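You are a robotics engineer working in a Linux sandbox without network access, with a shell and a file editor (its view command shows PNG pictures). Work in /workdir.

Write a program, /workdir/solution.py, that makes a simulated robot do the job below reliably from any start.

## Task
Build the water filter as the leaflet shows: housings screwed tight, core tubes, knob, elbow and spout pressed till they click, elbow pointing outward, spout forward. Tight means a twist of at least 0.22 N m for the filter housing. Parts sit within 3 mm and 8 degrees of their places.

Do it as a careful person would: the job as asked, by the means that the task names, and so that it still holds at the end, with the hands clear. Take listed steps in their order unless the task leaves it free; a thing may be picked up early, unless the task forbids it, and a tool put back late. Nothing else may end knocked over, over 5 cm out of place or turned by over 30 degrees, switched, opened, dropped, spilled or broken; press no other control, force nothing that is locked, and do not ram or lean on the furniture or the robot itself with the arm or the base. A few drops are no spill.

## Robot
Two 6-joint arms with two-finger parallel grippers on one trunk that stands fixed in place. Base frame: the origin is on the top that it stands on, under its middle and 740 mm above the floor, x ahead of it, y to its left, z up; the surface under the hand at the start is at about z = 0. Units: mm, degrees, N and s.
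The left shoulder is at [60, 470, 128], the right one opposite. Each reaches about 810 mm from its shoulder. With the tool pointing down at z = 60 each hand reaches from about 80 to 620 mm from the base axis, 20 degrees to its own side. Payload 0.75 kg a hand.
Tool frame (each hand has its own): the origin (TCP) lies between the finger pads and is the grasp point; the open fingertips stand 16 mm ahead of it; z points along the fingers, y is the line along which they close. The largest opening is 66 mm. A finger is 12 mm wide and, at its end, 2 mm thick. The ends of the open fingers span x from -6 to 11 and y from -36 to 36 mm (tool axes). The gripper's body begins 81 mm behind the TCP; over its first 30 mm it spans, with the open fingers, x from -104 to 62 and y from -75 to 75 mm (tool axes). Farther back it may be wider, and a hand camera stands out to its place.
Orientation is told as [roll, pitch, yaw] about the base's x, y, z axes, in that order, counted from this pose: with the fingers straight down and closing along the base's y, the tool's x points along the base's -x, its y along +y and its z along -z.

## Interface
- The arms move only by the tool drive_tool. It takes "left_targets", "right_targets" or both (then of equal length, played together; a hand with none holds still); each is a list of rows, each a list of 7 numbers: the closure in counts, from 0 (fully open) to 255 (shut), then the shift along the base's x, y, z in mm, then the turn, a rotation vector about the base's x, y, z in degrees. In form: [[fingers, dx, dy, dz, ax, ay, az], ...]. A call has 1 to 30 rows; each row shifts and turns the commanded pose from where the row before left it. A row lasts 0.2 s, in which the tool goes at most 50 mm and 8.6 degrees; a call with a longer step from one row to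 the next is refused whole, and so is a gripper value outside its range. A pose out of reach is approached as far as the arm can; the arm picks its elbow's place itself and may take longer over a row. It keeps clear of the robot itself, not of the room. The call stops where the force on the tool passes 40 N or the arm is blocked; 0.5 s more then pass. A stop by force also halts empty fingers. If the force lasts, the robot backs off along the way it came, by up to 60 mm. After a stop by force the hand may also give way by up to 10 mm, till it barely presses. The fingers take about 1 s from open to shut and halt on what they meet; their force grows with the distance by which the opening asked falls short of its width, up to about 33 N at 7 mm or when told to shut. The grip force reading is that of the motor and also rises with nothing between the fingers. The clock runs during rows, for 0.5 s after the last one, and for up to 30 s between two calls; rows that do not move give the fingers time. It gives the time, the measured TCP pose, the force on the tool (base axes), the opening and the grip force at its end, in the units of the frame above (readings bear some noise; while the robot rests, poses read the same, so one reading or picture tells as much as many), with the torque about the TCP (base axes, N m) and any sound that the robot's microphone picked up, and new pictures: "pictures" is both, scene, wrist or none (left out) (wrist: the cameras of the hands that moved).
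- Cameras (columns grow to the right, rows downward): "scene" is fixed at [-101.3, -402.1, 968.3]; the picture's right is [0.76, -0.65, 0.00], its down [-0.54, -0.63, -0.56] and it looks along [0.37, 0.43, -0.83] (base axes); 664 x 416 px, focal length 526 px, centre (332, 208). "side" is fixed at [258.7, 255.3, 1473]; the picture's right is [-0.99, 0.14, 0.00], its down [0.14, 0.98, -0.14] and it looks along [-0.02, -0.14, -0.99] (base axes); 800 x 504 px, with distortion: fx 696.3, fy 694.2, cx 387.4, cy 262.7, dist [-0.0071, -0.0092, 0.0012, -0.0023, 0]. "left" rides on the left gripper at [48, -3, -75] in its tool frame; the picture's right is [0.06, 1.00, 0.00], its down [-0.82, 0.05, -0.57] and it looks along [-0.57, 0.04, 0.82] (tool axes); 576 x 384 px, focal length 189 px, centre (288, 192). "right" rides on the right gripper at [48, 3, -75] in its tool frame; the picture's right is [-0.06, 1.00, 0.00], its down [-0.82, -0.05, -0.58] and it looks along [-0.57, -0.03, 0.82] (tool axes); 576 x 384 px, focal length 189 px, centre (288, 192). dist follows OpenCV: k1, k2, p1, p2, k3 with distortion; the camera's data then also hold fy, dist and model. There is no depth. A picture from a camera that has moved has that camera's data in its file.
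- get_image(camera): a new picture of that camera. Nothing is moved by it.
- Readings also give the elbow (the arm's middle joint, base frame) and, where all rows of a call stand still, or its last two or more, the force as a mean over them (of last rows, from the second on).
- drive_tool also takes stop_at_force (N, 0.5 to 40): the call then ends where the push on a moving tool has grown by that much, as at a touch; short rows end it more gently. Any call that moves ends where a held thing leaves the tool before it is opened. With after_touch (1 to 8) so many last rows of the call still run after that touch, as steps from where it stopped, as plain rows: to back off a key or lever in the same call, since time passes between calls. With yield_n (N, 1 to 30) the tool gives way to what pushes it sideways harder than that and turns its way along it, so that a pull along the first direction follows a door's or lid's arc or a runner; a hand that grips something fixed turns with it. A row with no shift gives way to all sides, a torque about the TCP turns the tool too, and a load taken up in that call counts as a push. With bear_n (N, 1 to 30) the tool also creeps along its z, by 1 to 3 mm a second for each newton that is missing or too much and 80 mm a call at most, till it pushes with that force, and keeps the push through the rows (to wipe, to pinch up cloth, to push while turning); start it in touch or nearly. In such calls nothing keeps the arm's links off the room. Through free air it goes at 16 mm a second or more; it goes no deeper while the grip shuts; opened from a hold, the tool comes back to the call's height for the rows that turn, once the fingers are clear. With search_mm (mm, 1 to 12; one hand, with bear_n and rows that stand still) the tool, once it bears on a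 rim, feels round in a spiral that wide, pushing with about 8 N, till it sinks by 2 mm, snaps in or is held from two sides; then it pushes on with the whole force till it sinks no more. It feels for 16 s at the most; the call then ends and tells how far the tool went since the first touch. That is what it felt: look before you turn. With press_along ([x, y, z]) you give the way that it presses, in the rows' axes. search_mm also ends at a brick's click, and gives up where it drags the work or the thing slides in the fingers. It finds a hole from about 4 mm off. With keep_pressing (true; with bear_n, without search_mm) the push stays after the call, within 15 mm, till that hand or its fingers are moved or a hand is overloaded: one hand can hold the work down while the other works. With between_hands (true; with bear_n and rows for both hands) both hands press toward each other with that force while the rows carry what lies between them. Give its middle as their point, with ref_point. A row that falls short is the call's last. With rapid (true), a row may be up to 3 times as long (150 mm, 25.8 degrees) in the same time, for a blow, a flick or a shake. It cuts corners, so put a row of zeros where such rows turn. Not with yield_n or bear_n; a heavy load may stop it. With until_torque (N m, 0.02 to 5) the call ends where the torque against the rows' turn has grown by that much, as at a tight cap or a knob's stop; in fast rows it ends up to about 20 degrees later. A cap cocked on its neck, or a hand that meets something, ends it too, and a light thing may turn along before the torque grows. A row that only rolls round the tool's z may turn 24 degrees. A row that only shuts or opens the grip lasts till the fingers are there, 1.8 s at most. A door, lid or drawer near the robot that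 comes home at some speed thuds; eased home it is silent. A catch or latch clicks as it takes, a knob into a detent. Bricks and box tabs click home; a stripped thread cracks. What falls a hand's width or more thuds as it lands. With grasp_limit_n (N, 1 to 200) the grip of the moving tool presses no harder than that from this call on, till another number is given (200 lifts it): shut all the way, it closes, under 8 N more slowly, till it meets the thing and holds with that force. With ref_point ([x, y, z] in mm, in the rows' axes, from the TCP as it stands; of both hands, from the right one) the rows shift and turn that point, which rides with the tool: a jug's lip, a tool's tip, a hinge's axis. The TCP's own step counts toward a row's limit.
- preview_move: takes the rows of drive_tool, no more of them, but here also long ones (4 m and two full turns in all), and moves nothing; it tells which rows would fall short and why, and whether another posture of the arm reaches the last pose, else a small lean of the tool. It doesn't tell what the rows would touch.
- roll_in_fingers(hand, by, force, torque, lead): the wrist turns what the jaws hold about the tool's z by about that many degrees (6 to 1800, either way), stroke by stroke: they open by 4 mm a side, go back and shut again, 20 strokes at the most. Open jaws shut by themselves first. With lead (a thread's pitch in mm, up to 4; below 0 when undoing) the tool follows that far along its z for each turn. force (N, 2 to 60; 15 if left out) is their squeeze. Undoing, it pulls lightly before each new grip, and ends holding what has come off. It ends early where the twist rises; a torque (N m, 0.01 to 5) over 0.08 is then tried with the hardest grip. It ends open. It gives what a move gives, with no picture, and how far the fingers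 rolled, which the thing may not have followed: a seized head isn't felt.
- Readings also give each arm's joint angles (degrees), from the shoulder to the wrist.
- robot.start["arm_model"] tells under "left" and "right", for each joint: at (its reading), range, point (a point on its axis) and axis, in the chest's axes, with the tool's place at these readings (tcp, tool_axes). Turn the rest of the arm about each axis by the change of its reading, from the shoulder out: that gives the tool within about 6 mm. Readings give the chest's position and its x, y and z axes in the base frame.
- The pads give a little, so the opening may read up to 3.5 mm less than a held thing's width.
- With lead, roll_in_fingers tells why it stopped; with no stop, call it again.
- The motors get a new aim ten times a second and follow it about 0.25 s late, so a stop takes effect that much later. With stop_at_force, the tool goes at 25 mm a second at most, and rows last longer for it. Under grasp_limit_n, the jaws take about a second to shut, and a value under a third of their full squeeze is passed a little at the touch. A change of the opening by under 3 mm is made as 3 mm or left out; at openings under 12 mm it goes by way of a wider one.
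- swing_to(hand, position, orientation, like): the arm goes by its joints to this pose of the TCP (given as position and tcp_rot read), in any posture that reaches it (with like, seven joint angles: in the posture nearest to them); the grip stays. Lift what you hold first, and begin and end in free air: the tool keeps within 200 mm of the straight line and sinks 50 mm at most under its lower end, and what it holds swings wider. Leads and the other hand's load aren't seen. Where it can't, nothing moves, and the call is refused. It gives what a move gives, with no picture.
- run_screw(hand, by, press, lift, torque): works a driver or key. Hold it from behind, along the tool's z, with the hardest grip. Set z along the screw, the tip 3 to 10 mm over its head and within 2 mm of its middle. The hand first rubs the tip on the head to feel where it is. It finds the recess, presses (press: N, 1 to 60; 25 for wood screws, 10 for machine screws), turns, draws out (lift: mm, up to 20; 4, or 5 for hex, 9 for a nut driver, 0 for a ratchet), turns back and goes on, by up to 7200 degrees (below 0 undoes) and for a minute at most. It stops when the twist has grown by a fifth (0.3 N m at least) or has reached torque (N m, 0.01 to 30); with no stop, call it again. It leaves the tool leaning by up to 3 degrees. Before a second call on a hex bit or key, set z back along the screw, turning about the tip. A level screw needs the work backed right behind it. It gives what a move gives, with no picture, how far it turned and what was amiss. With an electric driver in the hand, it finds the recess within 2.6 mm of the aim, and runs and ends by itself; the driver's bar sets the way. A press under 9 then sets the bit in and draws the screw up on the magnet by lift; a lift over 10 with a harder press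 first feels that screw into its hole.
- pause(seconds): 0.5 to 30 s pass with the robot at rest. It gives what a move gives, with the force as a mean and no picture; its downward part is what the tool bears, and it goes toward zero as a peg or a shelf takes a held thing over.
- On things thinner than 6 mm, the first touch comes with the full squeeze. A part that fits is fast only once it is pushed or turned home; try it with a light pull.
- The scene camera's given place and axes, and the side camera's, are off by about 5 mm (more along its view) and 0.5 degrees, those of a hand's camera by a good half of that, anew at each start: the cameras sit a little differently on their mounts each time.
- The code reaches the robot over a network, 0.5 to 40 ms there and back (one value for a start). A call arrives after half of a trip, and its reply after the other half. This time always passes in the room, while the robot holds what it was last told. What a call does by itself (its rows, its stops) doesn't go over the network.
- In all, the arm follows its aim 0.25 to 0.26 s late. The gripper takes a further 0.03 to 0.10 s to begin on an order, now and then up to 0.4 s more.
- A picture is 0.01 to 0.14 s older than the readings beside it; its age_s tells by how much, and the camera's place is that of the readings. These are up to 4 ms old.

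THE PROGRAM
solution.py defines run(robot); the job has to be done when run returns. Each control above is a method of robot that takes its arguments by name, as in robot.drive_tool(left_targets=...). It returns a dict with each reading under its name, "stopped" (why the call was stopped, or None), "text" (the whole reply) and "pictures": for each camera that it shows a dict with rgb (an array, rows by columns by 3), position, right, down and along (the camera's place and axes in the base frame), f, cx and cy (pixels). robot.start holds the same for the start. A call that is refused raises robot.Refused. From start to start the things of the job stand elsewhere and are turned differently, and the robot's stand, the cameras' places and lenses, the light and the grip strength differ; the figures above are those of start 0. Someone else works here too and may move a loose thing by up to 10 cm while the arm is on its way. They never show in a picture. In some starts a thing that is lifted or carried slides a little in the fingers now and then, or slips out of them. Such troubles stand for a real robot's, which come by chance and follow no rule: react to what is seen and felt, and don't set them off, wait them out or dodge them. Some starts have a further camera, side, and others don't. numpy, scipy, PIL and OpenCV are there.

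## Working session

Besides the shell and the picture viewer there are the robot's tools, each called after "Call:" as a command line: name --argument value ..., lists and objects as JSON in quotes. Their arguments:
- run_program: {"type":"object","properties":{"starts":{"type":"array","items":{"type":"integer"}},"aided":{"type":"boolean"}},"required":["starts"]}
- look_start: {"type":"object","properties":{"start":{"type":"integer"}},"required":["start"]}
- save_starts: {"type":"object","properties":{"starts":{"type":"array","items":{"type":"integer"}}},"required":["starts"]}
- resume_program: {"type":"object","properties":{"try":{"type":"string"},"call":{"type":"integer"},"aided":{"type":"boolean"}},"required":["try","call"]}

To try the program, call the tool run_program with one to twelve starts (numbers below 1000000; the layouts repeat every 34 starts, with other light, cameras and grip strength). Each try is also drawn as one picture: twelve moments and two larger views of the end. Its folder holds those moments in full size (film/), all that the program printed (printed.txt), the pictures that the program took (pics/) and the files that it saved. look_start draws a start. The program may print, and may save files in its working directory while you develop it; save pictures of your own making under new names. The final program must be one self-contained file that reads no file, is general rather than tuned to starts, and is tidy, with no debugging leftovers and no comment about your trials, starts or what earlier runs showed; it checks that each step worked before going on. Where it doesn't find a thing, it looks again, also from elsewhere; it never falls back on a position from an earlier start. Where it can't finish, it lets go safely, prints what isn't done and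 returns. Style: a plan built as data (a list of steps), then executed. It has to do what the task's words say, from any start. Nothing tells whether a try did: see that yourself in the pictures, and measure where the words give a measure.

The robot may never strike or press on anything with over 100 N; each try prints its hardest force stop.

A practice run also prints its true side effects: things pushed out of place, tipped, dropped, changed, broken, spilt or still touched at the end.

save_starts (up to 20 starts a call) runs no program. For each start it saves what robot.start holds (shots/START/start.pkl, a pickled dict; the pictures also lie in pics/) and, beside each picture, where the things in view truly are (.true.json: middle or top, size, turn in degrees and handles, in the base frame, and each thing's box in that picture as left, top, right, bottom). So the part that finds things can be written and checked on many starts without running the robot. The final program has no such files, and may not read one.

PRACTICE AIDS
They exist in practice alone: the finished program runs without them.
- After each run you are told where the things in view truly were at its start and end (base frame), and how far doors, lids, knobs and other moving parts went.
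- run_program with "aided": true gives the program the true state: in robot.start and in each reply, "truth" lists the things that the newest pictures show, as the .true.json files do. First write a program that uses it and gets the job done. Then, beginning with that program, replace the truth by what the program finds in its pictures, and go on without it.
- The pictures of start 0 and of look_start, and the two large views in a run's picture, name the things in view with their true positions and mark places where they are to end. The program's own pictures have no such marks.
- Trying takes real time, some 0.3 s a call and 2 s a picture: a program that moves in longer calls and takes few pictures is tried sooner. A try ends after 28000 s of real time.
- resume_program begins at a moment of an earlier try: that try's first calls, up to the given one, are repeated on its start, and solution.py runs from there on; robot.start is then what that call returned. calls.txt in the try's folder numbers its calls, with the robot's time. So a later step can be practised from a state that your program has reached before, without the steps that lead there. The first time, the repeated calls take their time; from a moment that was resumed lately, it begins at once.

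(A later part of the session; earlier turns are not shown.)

```bash
cd /workdir && cat src/place.py
```

```text
# ---------------------------------------------------------------- the work place

BASE_LOOKS = [(0, 40, 210, 0), (50, 90, 180, 15), (90, 10, 210, -10), (0, -20, 230, -15),
              (-50, 100, 180, 20), (-90, 10, 210, -10), (0, 160, 180, 30)]
TABLE_LOOKS = [((300, 430), -80, 0, 240, -8), ((400, 290), -50, 20, 230, 0), ((130, 220), 0, 0, 230, -8), ((420, 130), 30, 20, 230, 0)]
SEARCH_ORDER = ("ring", "tube", "housing", "green cartridge", "black cartridge", "white cartridge",
                "disc", "valve", "strainer", "knob", "elbow", "spout")
NEAR_LOOKS = [(0, 50, 190, 0), (70, 70, 170, 5), (-70, 70, 170, 5), (0, -40, 200, -15), (0, 140, 160, 15)]
OUTER_LOOK = ((300, 600), 60, 20, 230, 0)


class Failure(Exception):
    """A step did not work out."""


class Workplace:
    """What is known of the table and of the cameras that look at it."""

    def __init__(self, robot):
        self.robot = robot
        self.arms = [Arm(robot, hand) for hand in HANDS]
        self.fixtures = robot_fixtures(self.arms)
        self.base, self.rack = Body("base", base_solids()), Body("rack", rack_solids())
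        self.leaflet = Body("leaflet", leaflet_solids())
        self.parts, self.surroundings = [], []
        self.white, self.chance = {}, np.random.default_rng(0)

    def things(self, without=()):
        """All that stands on the table."""
        known = [self.base, self.rack, self.leaflet, *self.parts]
        held = [arm.part for arm in self.arms]
        return [body for body in known if body.T is not None and body not in without and body not in held]

    def standing(self, without=()):
        """All that a hand has to keep clear of, but for the other arm."""
        return self.things(without) + self.fixtures + self.surroundings

    def obstacles(self, arm):
        return self.standing() + [other.body() for other in self.arms if other is not arm]

    def parking(self, arm):
        return hand_pose((290, arm.kin.shoulder[1] + 30 * arm.side, 290))

    def busy(self):
        """The arms that are not parked."""
        return [arm for arm in self.arms if arm.part or np.linalg.norm(arm.T[:3, 3] - self.parking(arm)[:3, 3]) > 40]

    def park(self, arms):
        for arm in self.busy():
            if arm in arms:
                arm.follow(route(arm, self.parking(arm), self.obstacles(arm)))

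    def nearest_arm(self, point):
        """The arm that gets most easily to a point."""
        return min(self.arms, key=lambda arm: abs(np.linalg.norm(point[:2] - arm.kin.shoulder[:2]) - 330))

    def go(self, arm, goal, picture=False):
        """Move an arm through free air, with the other one out of its way."""
        self.park([other for other in self.arms if other is not arm])
        arm.follow(route(arm, goal, self.obstacles(arm)), picture)

    def view(self, camera, reply):
        """A picture with its true camera pose. The robot is blanked out, unless a held part may be in front of it."""
        arm = next((arm for arm in self.arms if arm.hand == camera), None)
        view = View(reply["pictures"][camera], arm and arm.T @ arm.mount, self.white.get(camera, (100, 100, 100)))
        if not (arm and arm.part):
            hide_bodies(view, self.fixtures + [other.body() for other in self.arms if other is not arm])
        if arm:
            hide_fingers(view, arm.T, arm.width)
            view.arm, view.readings = arm, arm.q - arm.offset
        return view

    def look_at(self, arm, point, bearing, back, height, tilt):
        """A hand camera's view of a point, from a bearing that is counted from the way the arm reaches there."""
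        shoulder = arm.kin.shoulder[:2]
        facing = (turn(EZ, heading(point - shoulder) + bearing * arm.side) @ EX)[:2]
        place = np.clip(point - back * facing, (120, -600), (450, 600))
        for radius in sorted(range(200, 520, 20), key=lambda r: abs(r - np.linalg.norm(place - shoulder))):
            p = shoulder + radius * unit(place - shoulder)
            goal = hand_pose((*p, height), heading(place + 120 * facing - p), tilt)
            q = arm.kin.inverse(goal)
            if (arm.allows(q) and q[2] > 35 and self_clearance(arm, goal[None], q[None])[0] > 15
                    and clearances(self.fixtures, goal[None], hand_spheres(FULL_OPENING), arm).min() > 20):
                self.go(arm, goal, picture=True)
                return [self.view(arm.hand, arm.reply)]
        return []

    def fixed_views(self):
        views = []
        for camera in ("scene", "side"):
            if camera in self.robot.start["pictures"]:
                view = self.view(camera, self.robot.get_image(camera=camera))
                view.balance(table_colour([view]))
                views.append(view)
        return views

    def survey(self):
        for arm in self.arms:
            arm.swing(self.parking(arm))
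        fixed = self.fixed_views()
        likeness, self.base.T = candidates(Overhead(fixed, step=5), self.base.moved(np.eye(4)), range(0, 360, 5), 1)[0]
        trace("base", likeness, self.base.T[:3, 3], heading(self.base.T[:3, 0]))  # dbg
        views, of_base = list(fixed), []
        for arm in self.arms:
            own = []
            for point, *look in [OUTER_LOOK] * int(arm.side > 0) + TABLE_LOOKS:
                own += self.look_at(arm, np.array(point) * (1, arm.side), *look)
            for look in BASE_LOOKS:
                of_base += self.look_at(arm, self.base.T[:2, 3], *look)
            own += [view for view in of_base if view.arm is arm]
            self.white[arm.hand] = table_colour(own)
            for view in own:
                view.balance(self.white[arm.hand])
            arm.mount = fit_mount(own, arm.mount, arm.width)
            views += own
        sightings = []
        for view in of_base:
            arm = view.arm
            view.T = arm.kin.forward(view.readings + arm.offset) @ arm.mount
            T, agreed, count = locate(view, self.base, [], 30 if sum(s[0] is arm for s in sightings) < 3 else 12)
            trace("sighting", arm.hand, int(agreed), count, difference(T, self.base.T))  # dbg
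            if count > 100 and agreed > 0.62 * count:
                sightings.append((arm, view.readings, inv(view.T) @ T))
                self.base.T = calibrate(self.arms, self.base, sightings)
        for view in views[len(fixed):]:
            view.T = view.arm.kin.forward(view.readings + view.arm.offset) @ view.arm.mount
        for view in fixed:
            T = fit([view], self.base, [], (5, 5, 8, 0.5, 0.5, 0.5), widths=(7, 5, 3, 2, 1.5),
                    place=lambda x: view.T @ inv(nudged(view.T, x)) @ self.base.T)[0]
            view.T = self.base.T @ inv(T) @ view.T
        return views

    def find_furniture(self, views):
        """Find the rack and the leaflet."""
        overhead = Overhead(views, step=5)
        overhead.explain([self.base])
        guesses = candidates(overhead, self.rack.moved(np.eye(4)), range(0, 180, 5), 2)
        tried = [examine(views, self.rack.moved(T @ spun(half)), [self.base], (8, 8, 0.5, 0.2, 0.2, 3), (7, 4, 2.5, 2))
                 for _, T in guesses for half in (0, 180)]
        score, self.rack.T = max(tried, key=lambda found: found[0])
        guess = self.leaflet.moved(at(545, 80))
        poses = spread(guess.T, range(-90, 91, 6), range(-300, 301, 8), range(-10, 11, 5))
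        guess.T = sweep(views[:2] + nearest_views(views[2:], guess, 3), guess, [], poses)
        self.leaflet.T = examine(views, guess, [], (8, 8, 0.5, 0.2, 0.5, 3))[1]
        trace("rack", score, self.rack.T[:3, 3], heading(self.rack.T[:3, 0]), "leaflet", self.leaflet.T[:3, 3])  # dbg

    def move(self, body, T):
        """Note a new pose of the base or the rack, and of the parts that it bears."""
        for part in self.parts:
            borne = body.solids[0].gap(apply(inv(body.T), [(*apply(part.T, part.centre)[:2], 4)]))[0] < 0
            if part.seat is not None and body is self.base:
                part.T = T @ part.seat
            elif borne and part in self.things():
                part.T = T @ inv(body.T) @ part.T
        body.T = T

    def find_again(self, arm, body):
        """Look for the base or the rack round the place where it stood."""
        views = [view for look in BASE_LOOKS[:3] for view in self.look_at(arm, body.T[:2, 3], *look[:2], 240, look[3])]
        shifts = np.arange(-112, 113, 4.0)
        guess = sweep(views[:2], body, [], spread(body.T, shifts, shifts, np.arange(-30, 31, 2.0)))
        score, T = examine(views, body.moved(guess), [], (5, 5, 0.5, 0.2, 0.2, 3), (7, 4, 2.5, 2))
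        trace("again", body.name, score, difference(T, body.T))  # dbg
        if score > 0.35:
            self.move(body, at(*T[:2, 3]) @ spun(heading(T[:3, 0])))

    def level(self, point):
        """Height of the top that lies under a point."""
        for body, top in ((self.base, BASE_TOP), (self.rack, RACK_TOP)):
            if body.solids[0].gap(apply(inv(body.T), [(point[0], point[1], top - 3)]))[0] < 0:
                return top
        return 0.0

    def racked(self, kind):
        """Where the rack holds parts of a kind."""
        if kind.name == "spout":
            return [self.rack.T @ at(*RACK_PEG, RACK_TOP) @ spun(yaw) for yaw in range(0, 360, 20)]
        return [self.rack.T @ at(*place) for place in {"ring": RACK_RINGS, "tube": RACK_TUBES}.get(kind.name, [])]

    def resting(self, overhead, kind, rest, count):
        """Where parts of a kind seem to rest in some way, each with its likeness."""
        turns = [0] if kind.round and abs(rest[2, 2]) > 0.9 else ALL_TURNS
        part = Part(kind, rest)
        return [(likeness, at(0, 0, self.level(apply(T, part.centre))) @ T)
                for likeness, T in candidates(overhead, part, turns, count) if likeness > 0.25]

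    def weigh(self, views, kind, likeness, guess):
        """How well some views bear out a guessed part, and its refined pose."""
        if is_shiny(kind.solids[0]):
            score, T = examine(views, Part(kind, guess), self.things(), (6, 6, 4, 5, 5, 8))
            return score + 0.8 * np.clip(likeness - 0.55, -0.1, 0.15), T
        tried = [examine(views, Part(kind, guess), self.things())]
        if not kind.round and 0.18 < tried[0][0] < 0.6:
            tried += [examine(views, Part(kind, guess @ spun(yaw)), self.things()) for yaw in range(30, 360, 30)]
        return max(tried, key=lambda option: option[0])

    def leaning(self, views, kind, flat):
        """The same for a part that may lean on something, from its pose as if it did not."""
        part, tried = Part(kind, flat), []
        for way, lean in itertools.product(TURNS[::3, :3, 0], (15, 35)):
            guess = nudged(flat, np.r_[0, 0, 0, lean * way], part.centre)
            guess = at(0, 0, lowest(part, flat) - lowest(part, guess)) @ guess
            tried.append(examine(views, part.moved(guess), self.things(), (5, 5, 3, 8, 8, 6), (6, 4, 2.5, 2)))
        score, T = max(tried, key=lambda option: option[0])
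        trace("leaning", score, T[:3, 2:].T.ravel())  # dbg
        return score - 0.1, T

    def best_apart(self, kind, tried, least):
        """The best of some scored poses, as parts that are not in each other's way or in that of known ones."""
        found = []
        for score, T in sorted(tried, key=lambda option: -option[0]):
            part = Part(kind, T)
            rivals = [other for other in self.parts if other in self.things()] + [other for _, other in found]
            if score > least and not any(overlap(part, rival) for rival in rivals):
                found.append((score, part))
        return found

    def discover(self, overhead, kind, wanted, least=0.38, fallen=False):
        """Add up to so many parts of a kind, from those that the views show and that are not yet known."""
        tried = []

        def sure():
            return len(self.best_apart(kind, tried, 0.62)) >= wanted

        for rest in [None] + kind.rests:
            guesses = [(0.55, T) for T in self.racked(kind)] if rest is None else self.resting(overhead, kind, rest, wanted + 8)
            for likeness, guess in guesses:
                if not sure():
                    score, T = self.weigh(overhead.views, kind, likeness, guess)
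                    remote = min(np.linalg.norm(apply(T, Part(kind).centre) - arm.kin.shoulder) for arm in self.arms) > 640
                    tried.append((score * (1.35 if rest is None and kind.round else 0.6 if remote else 1), T))
            if sure():
                break
        for score, part in self.best_apart(kind, tried, 0.15)[:2] if fallen else ():
            tried += [self.leaning(overhead.views, kind, part.T)] if score < 0.72 else []
        found = self.best_apart(kind, tried, least)
        trace("discover", kind.name, [(round(float(a), 2), *apply(p.T, p.centre).round().astype(int).tolist()) for a, p in found[:5]], np.sort([a for a, _ in tried])[::-1][:8])  # dbg
        parts = [part for _, part in found[:wanted]]
        self.parts += parts
        overhead.explain(parts)
        return parts

    def find_parts(self, views, needed):
        overhead = Overhead(views)
        overhead.explain(self.things() + self.fixtures)
        self.surroundings = [Surroundings(overhead), Body("leaflet's back", [leaflet_back()], self.leaflet.T)]
        overhead.explain_surroundings()
        for name in SEARCH_ORDER:
            if name in needed:
                self.discover(overhead, KINDS[name], needed.count(name))

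    def see_turn(self, part):
        """The pose of the standing spout, with the turn that its bend shows from above; None if that does not show."""
        stem, bend = (Body(part.name, solids, part.T) for solids in (part.solids[:2], part.solids[2:]))
        point, views = part.T[:2, 3], []
        for bearing in (0, 70, -70):
            views += self.look_at(self.nearest_arm(point), point, bearing, -24, part.T[2, 3] + 205, 0)
            keep("turn", self, self.nearest_arm(point), part=self.parts.index(part))  # dbg
            tried = [examine(views, bend.moved(part.T @ spun(yaw)), self.things([part]) + [stem], (2, 2, 0.5, 0.2, 0.2, 6))
                     for yaw in range(0, 360, 10)]
            score, T = max(tried, key=lambda option: option[0])
            rival = max(other for other, U in tried if angle(U[:3, 0], T[:3, 0]) > 15)
            trace("see_turn", score, rival, wrap(heading(T[:3, 0]) - heading(part.T[:3, 0])), difference(T, part.T, bend.centre)[:3])  # dbg
            if score > max(0.42, rival + 0.14):
                return at(*part.T[:3, 3]) @ spun(heading(T[:3, 0]))
        return None

    def search_near(self, kind, point):
        """Look for a part within about a hand's length of a point."""
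        views = []
        for look in NEAR_LOOKS:
            views += self.look_at(self.nearest_arm(point), point[:2], *look)
            if len(views) > 1:
                overhead = Overhead(views, (point[:2] - 200, point[:2] + 200))
                overhead.explain(self.things() + self.fixtures)
                for part in self.discover(overhead, kind, 1, 0.55 if len(views) < 4 else 0.42, fallen=True):
                    return part
        return None

    def search_table(self, kind):
        """Look for a part all over the table."""
        views = []
        for arm in self.arms:
            for point, *look in [OUTER_LOOK] * int(arm.side > 0) + TABLE_LOOKS:
                views += self.look_at(arm, np.array(point) * (1, arm.side) + self.chance.uniform(-40, 40, 2), *look)
            views += self.look_at(arm, self.base.T[:2, 3], *BASE_LOOKS[0])
        self.park(self.arms)
        overhead = Overhead(self.fixed_views() + views)
        overhead.explain(self.things() + self.fixtures)
        overhead.explain_surroundings()
        guesses = self.discover(overhead, kind, 3, 0.2)
        self.parts = [part for part in self.parts if part not in guesses]
        return next(filter(None, (self.search_near(kind, apply(guess.T, guess.centre)) for guess in guesses)), None)
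```

```bash
cd /workdir && cat src/find.py src/sight.py src/steps.py
```

```text
# ---------------------------------------------------------------- finding things

TABLE_AREA = ((-30.0, -470.0), (720.0, 660.0))
ALL_TURNS, HEIGHTS = range(0, 360, 12), (6.0, 16.0, 29.0, 48.0, 70.0, 116.0)


def tinged(colours):
    """Colours with their hue stressed over their brightness."""
    return 2.2 * colours - 1.2 * colours.mean(-1, keepdims=True)


class Overhead:
    """Plan views of an area, made from several views; at each height the things that end there show sharply."""

    def __init__(self, views, area=TABLE_AREA, step=2.5):
        self.views, self.step, self.layers, self.known = views, step, {}, []
        self.x, self.y = np.meshgrid(*(np.arange(a, b, step) for a, b in zip(*area)), indexing="ij")

    def layer(self, z):
        """Colour and smoothness of the plane at a height, and where it is seen at all."""
        if z not in self.layers:
            points = np.stack([self.x, self.y, z + 0 * self.x], -1).astype(np.float32)
            values, coarseness = [], []
            for view in self.views:
                local = (points - view.eye.astype(np.float32)) @ view.T[:3, :3].astype(np.float32)
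                pixels = view.pixels(local)
                grain = np.einsum("ijk,ijk->ij", local, local) / view.f / max(view.eye[2] - z, 1)
                values.append(cv2.remap(view.textured(), pixels.astype(np.float32), None, cv2.INTER_LINEAR))
                coarseness.append(np.where(view.sees(pixels) & (local[..., 2] > 20) & (grain < 6), grain, np.inf))
            best = np.argsort(coarseness, axis=0)[:5]
            seen = np.isfinite(np.take_along_axis(np.array(coarseness), best, 0))
            ranked = np.sort(np.where(seen[..., None], np.take_along_axis(np.array(values), best[..., None], 0), np.inf), axis=0)
            count = seen.sum(0)[None, ..., None]
            middle = (np.take_along_axis(ranked, np.maximum(count - 1, 0) // 2, 0) + np.take_along_axis(ranked, count // 2, 0))[0] / 2
            self.layers[z] = np.where(count[0] > 0, middle, 1).astype(np.float32), count[0, ..., 0] > 0
        return self.layers[z]

    def under(self, body, margin):
        """Where a body stands, or within a margin of it."""
        covered = np.zeros(self.x.shape, np.uint8)
        for solid in body.solids:
            corners = apply(body.T @ solid.frame, solid.outline(np.zeros(3), 6.0)[0])
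            if corners[:, 2].min() < 60:
                cells = np.rint((corners[:, :2] - (self.x[0, 0], self.y[0, 0])) / self.step).astype(np.int32)
                cv2.fillConvexPoly(covered, cv2.convexHull(cells[:, ::-1].copy()), 1)
        size = 2 * int(margin / self.step) + 1
        return cv2.dilate(covered, cv2.getStructuringElement(cv2.MORPH_ELLIPSE, (size, size))) > 0

    def explain(self, bodies):
        """From now on, take what looks like these bodies in their places for bare table."""
        self.known += [(self.under(body, 6), body.name) for body in bodies]

    def surroundings(self):
        """All wide areas that look unlike the table and are not yet explained."""
        colours = self.unexplained(HEIGHTS[0])[..., :3]
        grey = np.maximum(colours.mean(-1), 0.05)
        odd = ((grey < 0.62) | (np.ptp(colours, axis=-1) > 0.22 * grey)).astype(np.uint8)
        disc = cv2.getStructuringElement(cv2.MORPH_ELLIPSE, (int(75 / self.step) | 1,) * 2)
        return cv2.morphologyEx(cv2.blur(255 * odd, (int(30 / self.step),) * 2) // 150, cv2.MORPH_OPEN, disc)

    def explain_surroundings(self):
        """From now on, pass over the surroundings."""
        disc = cv2.getStructuringElement(cv2.MORPH_ELLIPSE, (int(36 / self.step) | 1,) * 2)
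        self.known.append((cv2.dilate(self.surroundings(), disc) > 0, "surroundings"))

    def unexplained(self, z):
        image = self.layer(z)[0].copy()
        hue = image[..., :3] / np.maximum(image[..., :3].mean(-1, keepdims=True), 0.05)
        for covered, name in self.known:
            if name == "rack":
                covered = covered & (np.linalg.norm(hue - np.divide(WOOD, np.mean(WOOD)), axis=-1) < 0.27)
            elif name == "base":
                covered = covered & (np.ptp(hue, axis=-1) < 0.6)
            image[covered] = 1
        return image


class Surroundings:
    """What lies round the work, such as trays and bins: a low obstacle of unknown shape."""

    T, centre, reach, height = np.eye(4), np.zeros(3), 2000.0, 45.0

    def __init__(self, overhead):
        self.corner, self.step = np.array([overhead.x[0, 0], overhead.y[0, 0]]), overhead.step
        self.distance = cv2.distanceTransform(1 - overhead.surroundings(), cv2.DIST_L2, 3) * overhead.step

    def gap(self, points, within=None):
        cells = np.clip(np.rint((points[:, :2] - self.corner) / self.step).astype(int), 0, np.array(self.distance.shape) - 1)
        return np.hypot(self.distance[cells[:, 0], cells[:, 1]], np.maximum(points[:, 2] - self.height, 0))


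def overlap(part, other):
    """Whether two parts would take up much the same room."""
    return np.mean(other.gap(apply(part.T, part_spheres(part)[:, :3])) < 1.5) > 0.2 or (
        part.kind is other.kind and np.linalg.norm(apply(part.T, part.centre) - apply(other.T, other.centre)) < 0.6 * part.reach)


def stencil(body, step):
    """A body's plan view with a margin of table: colours, weights, and the usual height of what shows."""
    half = int((np.hypot(*apply(body.T, body.centre)[:2]) + body.reach + 12) / step)
    x, y = np.meshgrid(*[(np.arange(-2 * half - 1, 2 * half + 1) + 0.5) * step / 2] * 2, indexing="ij")
    rays = np.c_[x.ravel(), y.ravel(), np.full(x.size, -5000.0)]
    depth, colours, who = cast([body], np.array([0, 0, 5000.0]), rays / np.linalg.norm(rays, axis=1, keepdims=True))
    size = (2 * half + 1,) * 2
    covered = (who == 0).reshape(x.shape).astype(np.float32)
    shade = 1 - 0.5 * (1 - covered) * cv2.GaussianBlur(covered, (0, 0), 10 / step)
    colours = cv2.GaussianBlur(colours.reshape(*x.shape, 3).astype(np.float32) * shade[..., None], (0, 0), 3 / step)
    inside = cv2.resize(covered, size, interpolation=cv2.INTER_AREA)
    weights = cv2.dilate(inside, cv2.getStructuringElement(cv2.MORPH_ELLIPSE, (11, 11) if is_shiny(body.solids[0]) else (7, 7)))
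    return cv2.resize(colours, size, interpolation=cv2.INTER_AREA), weights / weights.sum(), np.percentile(5000 - depth[who == 0], 60)


def candidates(overhead, body, turns, count):
    """The likeliest poses of a body that rests on a top as its own pose says, each with its likeness."""
    colours, weights, height = stencil(body, overhead.step)
    half, image = len(weights) // 2, overhead.unexplained(min(HEIGHTS, key=lambda z: abs(z - height)))
    if is_shiny(body.solids[0]):
        image, colours = image[..., 3:], np.maximum(4 * cv2.GaussianBlur(colours, (0, 0), 1.4)[..., :1] - 3, 0.7)
    else:
        image, colours = tinged(image[..., :3]), tinged(colours)
    usual = np.tensordot(weights, colours, 2)
    energy = np.sum(weights[..., None] * (colours - usual) ** 2)
    powers = np.dstack([image, np.sum(image ** 2, axis=-1)])
    best, yaws = np.full(overhead.x.shape, -np.inf), np.zeros(overhead.x.shape)
    for yaw in turns:
        turning = cv2.getRotationMatrix2D((half, half), yaw, 1)
        pattern = cv2.warpAffine(np.dstack([weights[..., None] * (colours - usual), weights]), turning, weights.shape)
        means = cv2.filter2D(powers, -1, pattern[..., -1] / pattern[..., -1].sum())
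        shared = sum(cv2.filter2D(image[..., c], -1, pattern[..., c]) for c in range(len(usual)))
        scatter = means[..., -1] + np.sum(0.3 * (means[..., :-1] - usual) ** 2 - means[..., :-1] ** 2, axis=-1)
        likeness = 2 * shared / (energy + scatter)
        yaws[likeness > best], best = yaw, np.maximum(best, likeness)
    found = []
    for _ in range(count):
        k = np.unravel_index(best.argmax(), best.shape)
        found.append((best[k], at(overhead.x[k], overhead.y[k]) @ spun(yaws[k]) @ body.T))
        best[np.hypot(overhead.x - overhead.x[k], overhead.y - overhead.y[k]) < max(0.5 * body.reach, 12)] = -np.inf
    return found


def sweep(views, body, others, poses):
    """Of many poses near the body's own, the one whose edges the views bear out best."""
    sets = [Edges(view.blurred(1.2), body, others, 4, stride=1.5) for view in views]
    support = [sum(len(edges) * edges.support(some) for edges in sets) for some in np.array_split(poses, len(poses) // 1000 + 1)]
    return poses[np.concatenate(support).argmax()]


def spread(T, xs, ys, yaws=(0,)):
    """A pose shifted over a grid, and turned about its own upright."""
    turned = [pose(turn(EZ, yaw) @ T[:3, :3], T[:3, 3]) for yaw in yaws]
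    shifts = np.zeros((len(xs) * len(ys), 1, 4, 4))
    shifts[:, 0, :2, 3] = list(itertools.product(xs, ys))
    return (shifts + turned).reshape(-1, 4, 4)


def nearest_views(views, body, count):
    """The views that show a body largest."""
    middle, ranked = apply(body.T, body.centre), []
    around = middle + 0.6 * body.reach * np.vstack([np.zeros(3), np.eye(3), -np.eye(3)])
    for view in views:
        share = np.mean(view.sees(view.project(around)))
        if share > 0.5 and (middle - view.eye) @ view.T[:3, 2] > 20:
            ranked.append((np.linalg.norm(middle - view.eye) / view.f / share ** 2, len(ranked), view))
    return [view for _, _, view in sorted(ranked)[:count]]


def hue_miss(views, body, others):
    """How far the hue that the views show on a body is from its own."""
    misses = []
    for view in views:
        middle = apply(body.T, body.centre)
        steps = np.linspace(-1, 1, 15) * view.f * body.reach / np.linalg.norm(middle - view.eye)
        pixels = view.project(middle) + np.array(list(itertools.product(steps, steps)))
        pixels = pixels[view.sees(pixels)]
        _, expected, who = cast([body, *others], view.eye, view.rays(pixels))
        seen, expected = view.colours(pixels[who == 0]) + 0.15, expected[who == 0] + 0.15
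        misses += list(np.linalg.norm(seen / seen.mean(1, keepdims=True) - expected / expected.mean(1, keepdims=True), axis=1))
    return np.median(misses) if misses else 1.0


def examine(views, body, others, prior=(4, 4, 0.7, 0.3, 0.3, 6), widths=(4, 2.5, 2), hue=0.25):
    """Fit a guessed pose to the views that show it best. Returns how well they bear it out (0 to 1), and the pose."""
    views = nearest_views(views, body, 4) if len(views) > 1 else views
    T, agreed, count = fit(views, body, others, prior, widths=widths, slack=1.3)
    return agreed / (count + 12) * np.clip(2 - hue_miss(views, body.moved(T), others) / hue, 0, 1), T


# ---------------------------------------------------------------- the cameras

FINGER_OUTLINE = np.array([(21.1, 29.8, -48), (8.3, 0.5, 16.8), (-1.4, 0, 15.3), (-27.2, 7.1, -56)])


def finger_outline(width, side):
    """Corners of one finger's silhouette, in the tool frame."""
    return (FINGER_OUTLINE + (0, width / 2, 0)) * (1, side, 1)


def table_colour(views):
    """The usual colour of the work top in some views of one camera."""
    x, y = np.meshgrid(np.arange(60, 480, 12.0), np.arange(-400, 400, 12.0))
    points, samples = np.c_[x.ravel(), y.ravel(), 0 * x.ravel()], []
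    for view in views:
        pixels = view.project(points)
        samples.append(view.colours(pixels[view.sees(pixels)]) * view.white)
    samples = np.vstack(samples)
    plain = (samples.min(1) > 0.6 * samples.max(1)) & (samples.mean(1) > 40)
    return np.percentile(samples[plain], 45, axis=0) if plain.sum() > 20 else views[0].white


def hide_fingers(view, tool, width):
    for side in (1, -1):
        corners = view.project(apply(tool, finger_outline(width, side)))
        border = view.middle[0] + 400 * side
        polygon = np.vstack([(border, corners[0, 1] - 25), corners, (corners[3, 0], 500), (border, 500)]).astype(np.int32)
        cv2.fillPoly(view.usable, [polygon], 0)
        cv2.polylines(view.usable, [polygon], True, 0, 5)


def hide_bodies(view, bodies):
    h, w = view.usable.shape
    u, v = np.meshgrid(np.arange(4, w, 8.0), np.arange(4, h, 8.0))
    covered = (cast(bodies, view.eye, view.rays(np.c_[u.ravel(), v.ravel()]))[2] >= 0).reshape(u.shape).astype(np.uint8)
    view.usable[cv2.resize(cv2.dilate(covered, np.ones((3, 3))), (w, h), interpolation=cv2.INTER_NEAREST) > 0] = 0


def fit_mount(views, mount, width):
    """A hand camera's true pose in its tool frame, from the outline of the fingers. Returns it and how sure it is."""
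    view = copy.copy(views[0])
    view.image, view.T = np.median([v.image for v in views], axis=0), mount
    points, ways = [], []
    for side in (1, -1):
        corners = finger_outline(width, side)
        for a, b, shares in zip(corners, corners[1:], ((0.15, 0.93, 16), (0.25, 0.75, 4), (0.06, 0.9, 16))):
            points.append(a + np.linspace(*shares)[:, None] * (b - a))
            ways += [side * unit(b - a)] * shares[2]
    points, x = np.vstack(points), np.zeros(6)
    for reach in (16, 10, 5, 3, 2):
        view.T = nudged(mount, x)
        pixels = view.project(points)
        along = view.project(points + 0.2 * np.array(ways)) - pixels
        normal = np.c_[-along[:, 1], along[:, 0]] / np.linalg.norm(along, axis=1, keepdims=True)
        shifts = np.arange(-reach, reach + 0.1, 0.5)
        grey = {d: view.colours(pixels + (shifts[:, None, None] + d) * normal).mean(-1) for d in (-2, -1, 1, 2)}
        shift, height = peaks((grey[1] - grey[-1]) * (grey[-2] < 0.45 * grey[2]), shifts)
        found = pixels + shift[:, None] * normal
        x, information = solve(lambda y: np.sum((view.pixels(apply(inv(nudged(mount, y)), points)) - found) * normal, axis=1),
                               2.0 * (height > 0.12), x, (3, 3, 3, 0.3, 0.3, 0.3), 0.3 * reach)
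    trace("mount", x, np.mean(height > 0.12))  # dbg
    return nudged(mount, x)


def locate(view, body, others, reach):
    """A body's pose as one hand camera sees it, when the camera's aim may be off by reach pixels."""
    coarse = view.blurred(1.2)
    edges, shifts = Edges(coarse, body, others, 5, stride=2), np.arange(-reach, reach + 1, 3) / view.f
    turns = Rotation.from_rotvec([(a, b, roll) for a in shifts for b in shifts for roll in np.radians((-6, -3, 0, 3, 6))]).as_matrix()
    poses = view.T @ np.array([pose(R) for R in turns]) @ inv(view.T) @ body.T
    best = body.moved(poses[edges.support(poses).argmax()])
    return fit([view], best, others, (20, 20, 20, 8, 8, 8), widths=(6, 4, 3, 2, 1.5, 1.5))


def calibrate(arms, base, sightings):
    """Fit the joints' offsets and the base's place to sightings of it: (arm, joint readings, base's pose in the camera)."""
    def place(x):
        return nudged(base.T, np.array([x[0], x[1], 0, 0, 0, x[2]]))

    def misses(x):
        offsets = dict(zip(arms, x[3:].reshape(-1, 6)))
        return np.concatenate([difference(arm.kin.forward(q + offsets[arm]) @ arm.mount @ seen, place(x), (0, 0, BASE_TOP))
                               / (1, 1, 1, 0.35, 0.35, 0.3) for arm, q, seen in sightings])

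    x = np.r_[0, 0, 0, np.concatenate([arm.offset for arm in arms])]
    for scale in (30, 8, 3, 3):
        x, _ = solve(misses, 1.0, x, [12, 12, 3] + [2, 0.8, 0.8, 4, 2.5, 4] * len(arms), scale)
    for arm, offset in zip(arms, x[3:].reshape(-1, 6)):
        arm.offset = offset
    trace("calibrated", len(sightings), x, misses(x).reshape(-1, 6).std(0))  # dbg
    return place(x)


# ---------------------------------------------------------------- the plan

CARTRIDGES = {"sediment": "white cartridge", "carbon": "black cartridge", "mineral": "green cartridge"}

PLAN = [
    *[Step(f"{name} seal ring", "ring", boss, BOSS_TOP, 43.5, BASE_TOP) for name, boss in BOSSES.items()],
    *[Step(f"{name} core tube", "tube", boss, BOSS_TOP, 31, BASE_TOP, "click") for name, boss in BOSSES.items()],
    *[Step(f"{name} cartridge", CARTRIDGES[name], boss, TUBE_TOP, BOSS_TOP, BOSS_TOP) for name, boss in BOSSES.items()],
    *[Step(f"{name} top disc", "disc", boss, TUBE_TOP, 115, 115) for name, boss in BOSSES.items()],
    *[Step(f"{name} housing", "housing", boss, BOSS_TOP, 41.2, 33.5, "screw", over=TUBE_TOP) for name, boss in BOSSES.items()],
    Step("inlet strainer", "strainer", INLET, PORT_TOP, 51.5, BASE_TOP),
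    Step("check valve", "valve", OUTLET, PORT_TOP, 51.5, BASE_TOP),
    Step("knob", "knob", PIN, PIN_TOP, 36.5, BASE_TOP, "click"),
    Step("elbow", "elbow", INLET, PORT_TOP, 52.5, 50.5, "click", pointing=180.0),
    Step("spout", "spout", OUTLET, PORT_TOP, 52.5, 50.5, "click", pointing=-90.0),
]


def run(robot):
    job, to_do = Job(robot), list(PLAN)
    try:
        views = job.survey()
        job.find_furniture(views)
        job.find_parts(views, [step.kind for step in PLAN])
        while to_do:
            if job.skipping(to_do): continue  # dbg
            job.perform(to_do[0])
            to_do.pop(0)
    except (Failure, Interrupted, robot.Refused) as trouble:
        print(f"Stopped: {trouble}. Not done: {', '.join(step.what for step in to_do)}.")
    finally:
        job.leave()
```

```bash
cd /workdir && sed -n 150,180p src/job.py; cat src/arm.py
```

```text
        score, T = max(tried, key=lambda option: option[0])
        if 0.15 < score < 0.5:
            tried += [tested(at(*unit(view.eye - apply(T, part.centre)) * way) @ T, 0.1) for way in (-5, 5)]
            score, T = max(tried, key=lambda option: option[0])
        trace("confirm", part.name, score, difference(T, part.T, part.centre), np.sort([s for s, _ in tried])[::-1][:3], "leans" * bool(leans))  # dbg
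        if score < 0.32:
            return None
        part.T = nudged(part.T, difference(T, part.T, part.centre) * (1, 1, 0, leans, leans, 1), part.centre)
        return T

    def holds(self, arm):
        return -4 < arm.width - arm.grip.width < 2

    def take(self, transfer):
        """Pick a part up; false if a close look shows that it has to be taken in another way."""
        arm, part, kind = transfer.arm, transfer.part, transfer.part.kind
        grip, tool = kind.grasps.classes[transfer.grasp[0]][0], kind.grasps.tools[transfer.grasp]
        planned = part.T @ tool
        arm.shunned.append(planned)
        arm.open_to(approach_opening(grip))
        self.go(arm, backed_off(planned, part, FAR - 1), picture=True)
        seen = self.confirm(self.view(arm.hand, arm.reply), part, 14)
        if seen is None:
            before = part.T
            if self.level(apply(part.T, part.centre)) == RACK_TOP:
                self.find_again(arm, self.rack)
            if np.linalg.norm(difference(part.T, before)[:3]) < 5:
                self.lose(part, apply(part.T, part.centre))
            return False
        change = difference(part.T @ tool, planned)
        if np.linalg.norm(change[:3]) > 6 or np.linalg.norm(change[3:]) > 10:


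# ---------------------------------------------------------------- the arms

PAD_X, FINGERTIP, FULL_OPENING, TOUCH = 3.0, 16.0, 66.0, 6.0
STIFFNESS = np.array([90.0, 165.0, 180.0, 22.0, 55.0, 12.0])
JITTER = np.array([0.08, 0.1, 0.1, 0.12, 0.12, 0.12])
LOWEST, HIGHEST = np.array([-170, -98, 24, -110, 12, -166]), np.array([170, 66, 170, 110, 121, 166])


class Interrupted(Exception):
    """The robot ended a move early."""


def hand_spheres(opening):
    """Spheres (x, y, z, radius) in the tool frame that cover the fingers and then the hand."""
    finger = []
    for z in (15.0, 10.0, 3.0, -6.0, -18.0, -33.0, -50.0, -68.0):
        back = min(FINGERTIP - z, 66) / 66
        radius = 1.0 + 4.0 * back
        for x in np.linspace(-0.5 - 21 * back, 7.4 + 12 * back, 3):
            finger += [(x, opening / 2 + y, z, radius) for y in (radius + 5 * back ** 2, 1 + 25 * back)]
    finger = np.array(finger)
    bar = [(x, y, -92, 23) for x in (-8, 8) for y in (-60, -40, -20, 0, 20, 40, 60)]
    rest = [(54, 0, -83, 25), (-92, 0, -120, 36), (-55, 0, -125, 22), (0, 0, -130, 42), (0, 0, -165, 42), (0, 0, -200, 45)]
    return np.vstack([finger, finger * (1, -1, 1, 1), bar, rest])


def reading(reply, hand):
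    return pose(Rotation.from_euler("xyz", reply[hand + "_tcp_rot"], degrees=True).as_matrix() @ TOOL_DOWN,
                reply[hand + "_position"])


class Arm:
    """Moves one soft arm to true poses: it allows for the joints' offsets, sag and friction, and learns the latter."""

    def __init__(self, robot, hand):
        self.robot, self.hand, self.reply = robot, hand, robot.start
        self.kin = Kinematics(robot.start, hand)
        self.side = np.sign(self.kin.shoulder[1])
        self.offset, self.learnt = np.zeros(6), {1: np.zeros(6), -1: np.zeros(6)}
        self.aim = reading(robot.start, hand)
        self.mount = inv(self.aim) @ camera_pose(robot.start["pictures"][hand])
        self.closure, self.heard, self.shunned = 0.0, "", []
        self.part, self.grip, self.pinch, self.carried = None, None, None, None

    @property
    def q(self):
        return self.kin.inverse(reading(self.reply, self.hand)) + self.offset

    @property
    def T(self):
        return self.kin.forward(self.q)

    @property
    def width(self):
        return self.reply[self.hand + "_width"]

    def within(self, q, slack=0.0):
        """The nearest joint pose that is inside the ranges."""
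        return np.clip(q, LOWEST + self.offset - slack, HIGHEST + self.offset + slack)

    def allows(self, q, slack=0.0):
        return np.all(q == self.within(q, slack), axis=-1)

    def body(self):
        """The moving links, as they stand."""
        q = self.q
        T, points, _ = self.kin.chain(q)
        knee = self.kin.shoulder + turn(EZ, q[0]) @ turn(EY, q[1]) @ EZ * 300
        solids = [rod(points[0], knee, 25, BLACK), rod(knee, points[2], 42, BLACK), rod(points[2], points[3], 34, BLACK),
                  Tube(44, -235, -111, BLACK, 0, T), Box((-30, -80, -111), (64, 80, -50), BLACK, T),
                  Box((-125, -28, -150), (-30, 28, -88), BLACK, T), Box((-14, -50, -50), (18, 50, 18), BLACK, T)]
        return Body(self.hand + " arm", solids, np.eye(4))

    def lag(self, q, way):
        """How far each joint's command has to lead to move it that way (+1 or -1), or to hold it (0)."""
        lever = self.kin.upper * np.sin(np.radians(q[1] + self.kin.crank)) + self.kin.fore * np.sin(np.radians(q[1] + q[2]))
        up = np.array([0.11, 0.6 - 0.0018 * lever, 0.1, 0.21, 0.17, 0.18]) + self.learnt[1]
        down = np.array([-0.11, -0.45 - 0.0041 * lever, -0.75, -0.21, -0.3, -0.18]) + self.learnt[-1]
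        return (up + down) / 2 + way * (up - down) / 2

    def learn(self, way, before):
        """Correct the friction bands from where a free move came to rest."""
        q = self.q
        lag = self.kin.inverse(self.aim) + self.offset - q
        moved = way * (q - before) > 0.15
        beyond = np.maximum(lag - self.lag(q, 1), 0) + np.minimum(lag - self.lag(q, -1), 0)
        error = np.clip(np.where(moved, lag - self.lag(q, way), beyond), -1.5, 1.5)
        gain = np.where(np.abs(error) > 0.4, 0.7, 0.35)
        for edge in (1, -1):
            share = np.where(np.where(moved, way, np.sign(beyond)) == edge, 1.0, 0.4)
            self.learnt[edge] = np.clip(self.learnt[edge] + error * gain * share, -1.2, 1.2)

    def note(self, reply):
        self.reply = reply
        self.heard += "".join(line for line in reply["text"].split("\n") if line.startswith("heard"))
        told = [l for l in reply["text"].split("\n") if not l.startswith(("left", "right", "chest", "t:", "stops so", "picture"))]  # dbg
        if told: trace("TOLD", *told)  # dbg
        if "commanded pose is now the measured one" in reply["text"]:
            self.aim = reading(reply, self.hand)
        return reply

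    def drive(self, rows, **options):
        reply = self.robot.drive_tool(**{self.hand + "_targets": rows}, **options)
        for row in rows:
            self.aim = nudged(self.aim, np.array(row[1:]))
        return self.note(reply)

    def play(self, commands, picture=False, still=0):
        """Send joint commands as rows, and then some rows that stand still."""
        rows, aim = [], self.aim
        for q in commands:
            T = self.kin.forward(self.within(q, 4) - self.offset)
            step, aim = difference(T, aim), T
            count = int(max(np.linalg.norm(step[:3]) / 48, np.linalg.norm(step[3:]) / 8.4)) + 1
            rows += [[self.closure, *(step / count).tolist()]] * count
        rows += [[self.closure] + [0.0] * 6] * still
        for first in range(0, len(rows), 30):
            some = rows[first:first + 30]
            shown = "wrist" if picture and first + 30 >= len(rows) else "none"
            reply = self.drive(some, pictures=shown)
            if reply["stopped"]:
                raise Interrupted(reply["stopped"])
            if "out of reach" in reply["text"]:
                self.aim = self.kin.forward(self.q - self.offset + self.lag(self.q, 0))
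                raise Interrupted("a pose was out of reach")

    def reaches(self, path):
        """Whether the robot would let the arm pass through some joint poses."""
        poses = [self.aim] + [self.kin.forward(q - self.offset) for q in path[::-len(path) // 30][::-1]]
        rows = [[self.closure, *difference(B, A).tolist()] for A, B in zip(poses, poses[1:])]
        return "fall short" not in self.robot.preview_move(**{self.hand + "_targets": rows})["text"]

    def swing(self, T):
        """Go by the joints to a pose as it is read."""
        angles = Rotation.from_matrix(T[:3, :3] @ TOOL_DOWN).as_euler("xyz", degrees=True)
        reply = self.robot.swing_to(hand=self.hand, position=T[:3, 3].tolist(), orientation=angles.tolist(),
                                    like=self.reply[self.hand + "_joint angles"])
        self.aim = T
        self.note(reply)

    def resync(self):
        """Command the present aim outright, since rows only add to it and their sum drifts."""
        before = self.T  # dbg
        with suppress(self.robot.Refused):
            self.swing(self.aim)
        trace("resync", self.hand, difference(self.T, before)[:3], self.learnt[1], self.learnt[-1])  # dbg

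    def follow(self, path, picture=False, free=True, start=None):
        """Pass through joint poses, taking up each joint's friction before it has to move or turn back."""
        commands, way = [], np.zeros(6)
        last = turned_at = self.q if start is None else start
        for index, q in enumerate(path):
            change = q - last
            ahead = path[min(index + 2, len(path) - 1)] - last
            new = np.where(np.abs(change) > 0.08, np.sign(change), np.where(np.abs(ahead) > 0.12, np.sign(ahead), way))
            if index == 0 or new[1] != way[1]:
                commands.append(last + self.lag(last, new))
            turned_at = np.where(new != way, last, turned_at)
            commands.append(q + self.lag(q, new))
            last, way = q, new
        self.play(commands, picture, still=int(picture))
        if free:
            self.learn(way, turned_at)

    def line(self, goal, step=20.0, start=None):
        """Joint poses along the straight way to a tool pose."""
        T = self.T if start is None else start
        change = difference(goal, T)
        count = int(max(np.linalg.norm(change[:3]) / step, np.linalg.norm(change[3:]) / 7)) + 1
        return [self.kin.inverse(nudged(T, change * k / count)) for k in range(1, count + 1)]

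    def nudge(self, goal, point, tolerance, free=True):
        """One small step toward a tool pose, with the joints that bring a point of the tool there most surely."""
        q, T = self.q, self.T
        J = np.radians(self.kin.jacobian(q))
        J = np.vstack([J[:3] + np.cross(J[3:].T, T[:3, :3] @ point).T, np.degrees(J[3:])]) / tolerance[:, None]
        wanted, options = difference(goal, T, point) / tolerance, []
        for chosen in itertools.product((0, 1), repeat=6):
            A = J * chosen
            change = np.linalg.solve(A.T @ A + 0.05 * np.eye(6), A.T @ wanted)
            options.append((np.sum((A @ change - wanted) ** 2) + 0.6 * np.sum((A * JITTER) ** 2) + 1e3 * (not any(chosen)), change))
        change = min(options, key=lambda option: option[0])[1]
        way = np.sign(change) * (np.abs(change) > 1e-6)
        self.play([q + self.lag(q, way), q + change + self.lag(q, way)])
        if free:
            self.learn(way, q)

    def settle(self, goal, point=(0, 0, 0), across=0.6, height=1.5, lean=0.8, tries=5):
        """Nudge until a point of the tool is where the goal has it. Returns the distance that is left."""
        tolerance = np.array([across, across, height, lean, lean, 2 * lean])
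        for attempt in range(tries + 1):
            error = difference(goal, self.T, point)
            trace("settle", attempt, error)  # dbg
            scaled = error / tolerance / (1 + 0.15 * attempt)
            if attempt == tries or max(np.hypot(*scaled[:2]), np.abs(scaled[2:]).max()) < 1:
                return np.linalg.norm(error[:3])
            self.nudge(goal, point, tolerance)

    def sink(self, goal, point):
        """Go down toward a tool pose in small steps, each from where the last one ended, so that no force builds up.
        Returns how far above the goal a point of the tool has come to rest."""
        above, stalls, lead = difference(self.T, goal, point)[2], 0, 0.0
        while above > 0.8 and stalls < (2 if self.reply[self.hand + "_contact_force"][2] > TOUCH else 5):
            self.nudge(at(0, 0, max(above - 3, -0.3) - lead) @ goal, point, np.array([0.6, 0.6, 0.8, 0.8, 0.8, 1.6]), free=False)
            before, above = above, difference(self.T, goal, point)[2]
            stalls = stalls + 1 if before - above < 0.6 else 0
            lead = lead + 1.5 if stalls else max(lead - (before - above), 0)
            trace("sink", difference(self.T, goal, point), self.reply[self.hand + "_contact_force"])  # dbg
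        return above

    def push(self, goal, force, point=(0, 0, 0), rows=4):
        """Lean toward a tool pose and beyond it, so that a point of the tool would press there with a force (N, base axes)."""
        start, q = self.q, self.kin.inverse(goal)
        torque = self.kin.jacobian(q).T @ np.r_[force, np.cross(goal[:3, :3] @ point, force)] / 1000
        change = q + np.degrees(torque / STIFFNESS) - start
        lead = self.lag(q, np.clip(change / 0.3, -1, 1))
        now = self.kin.inverse(self.aim) + self.offset - lead - start
        done = np.clip(now @ change / max(change @ change, 1e-6), 0, 1)
        self.play([start + lead + change * share for share in np.linspace(done, 1, rows + 1)], still=1)

    def relax(self):
        """Let the arm rest where it is, pressing on nothing."""
        self.play([self.q + self.lag(self.q, 0)])

    def open_to(self, opening):
        """Set the opening for the rows to come."""
        self.closure = float(np.clip(255 * (1 - opening / FULL_OPENING), 0, 255))

    def fingers(self, opening, picture=False):
        self.open_to(opening)
        self.play([], picture, still=2)

    def rub(self, point, reach):
        """Zigzag a point of the tool over a patch with the waist and the wrist, while it goes on pressing."""
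        q, middle = self.q, self.kin.inverse(self.aim) + self.offset
        J = np.radians(self.kin.jacobian(q))
        levers = np.linalg.norm((J[:3] + np.cross(J[3:].T, self.T[:3, :3] @ point).T)[:2], axis=0)
        middle[0] = q[0] + self.lag(q, 0)[0]
        commands = np.tile(middle, (int(11 * reach) + 2, 1))
        commands[:-2, 0] += np.linspace(-1, 1, len(commands) - 2) * (reach / levers[0] + 0.15)
        commands[:-2, 4] += np.resize([1, 1, 0, -1, -1, 0], len(commands) - 2) * (reach / max(levers[4], 2) + 0.24 + 0.08 * levers[4])
        self.play(commands)

    def roll(self, degrees, pace, **options):
        """Turn the tool about its own z by so many degrees a row. Returns whether a torque stopped it."""
        count = int(np.ceil(abs(degrees) / pace))
        row = [self.closure, 0.0, 0.0, 0.0, *(self.aim[:3, 2] * degrees / count).tolist()]
        return bool(self.drive([row] * count, **options)["stopped"])

    def twist(self):
        """The torque with which the tool turns something about its z."""
        return -float(np.dot(self.reply[self.hand + "_wrist_torque"], self.T[:3, 2]))
```

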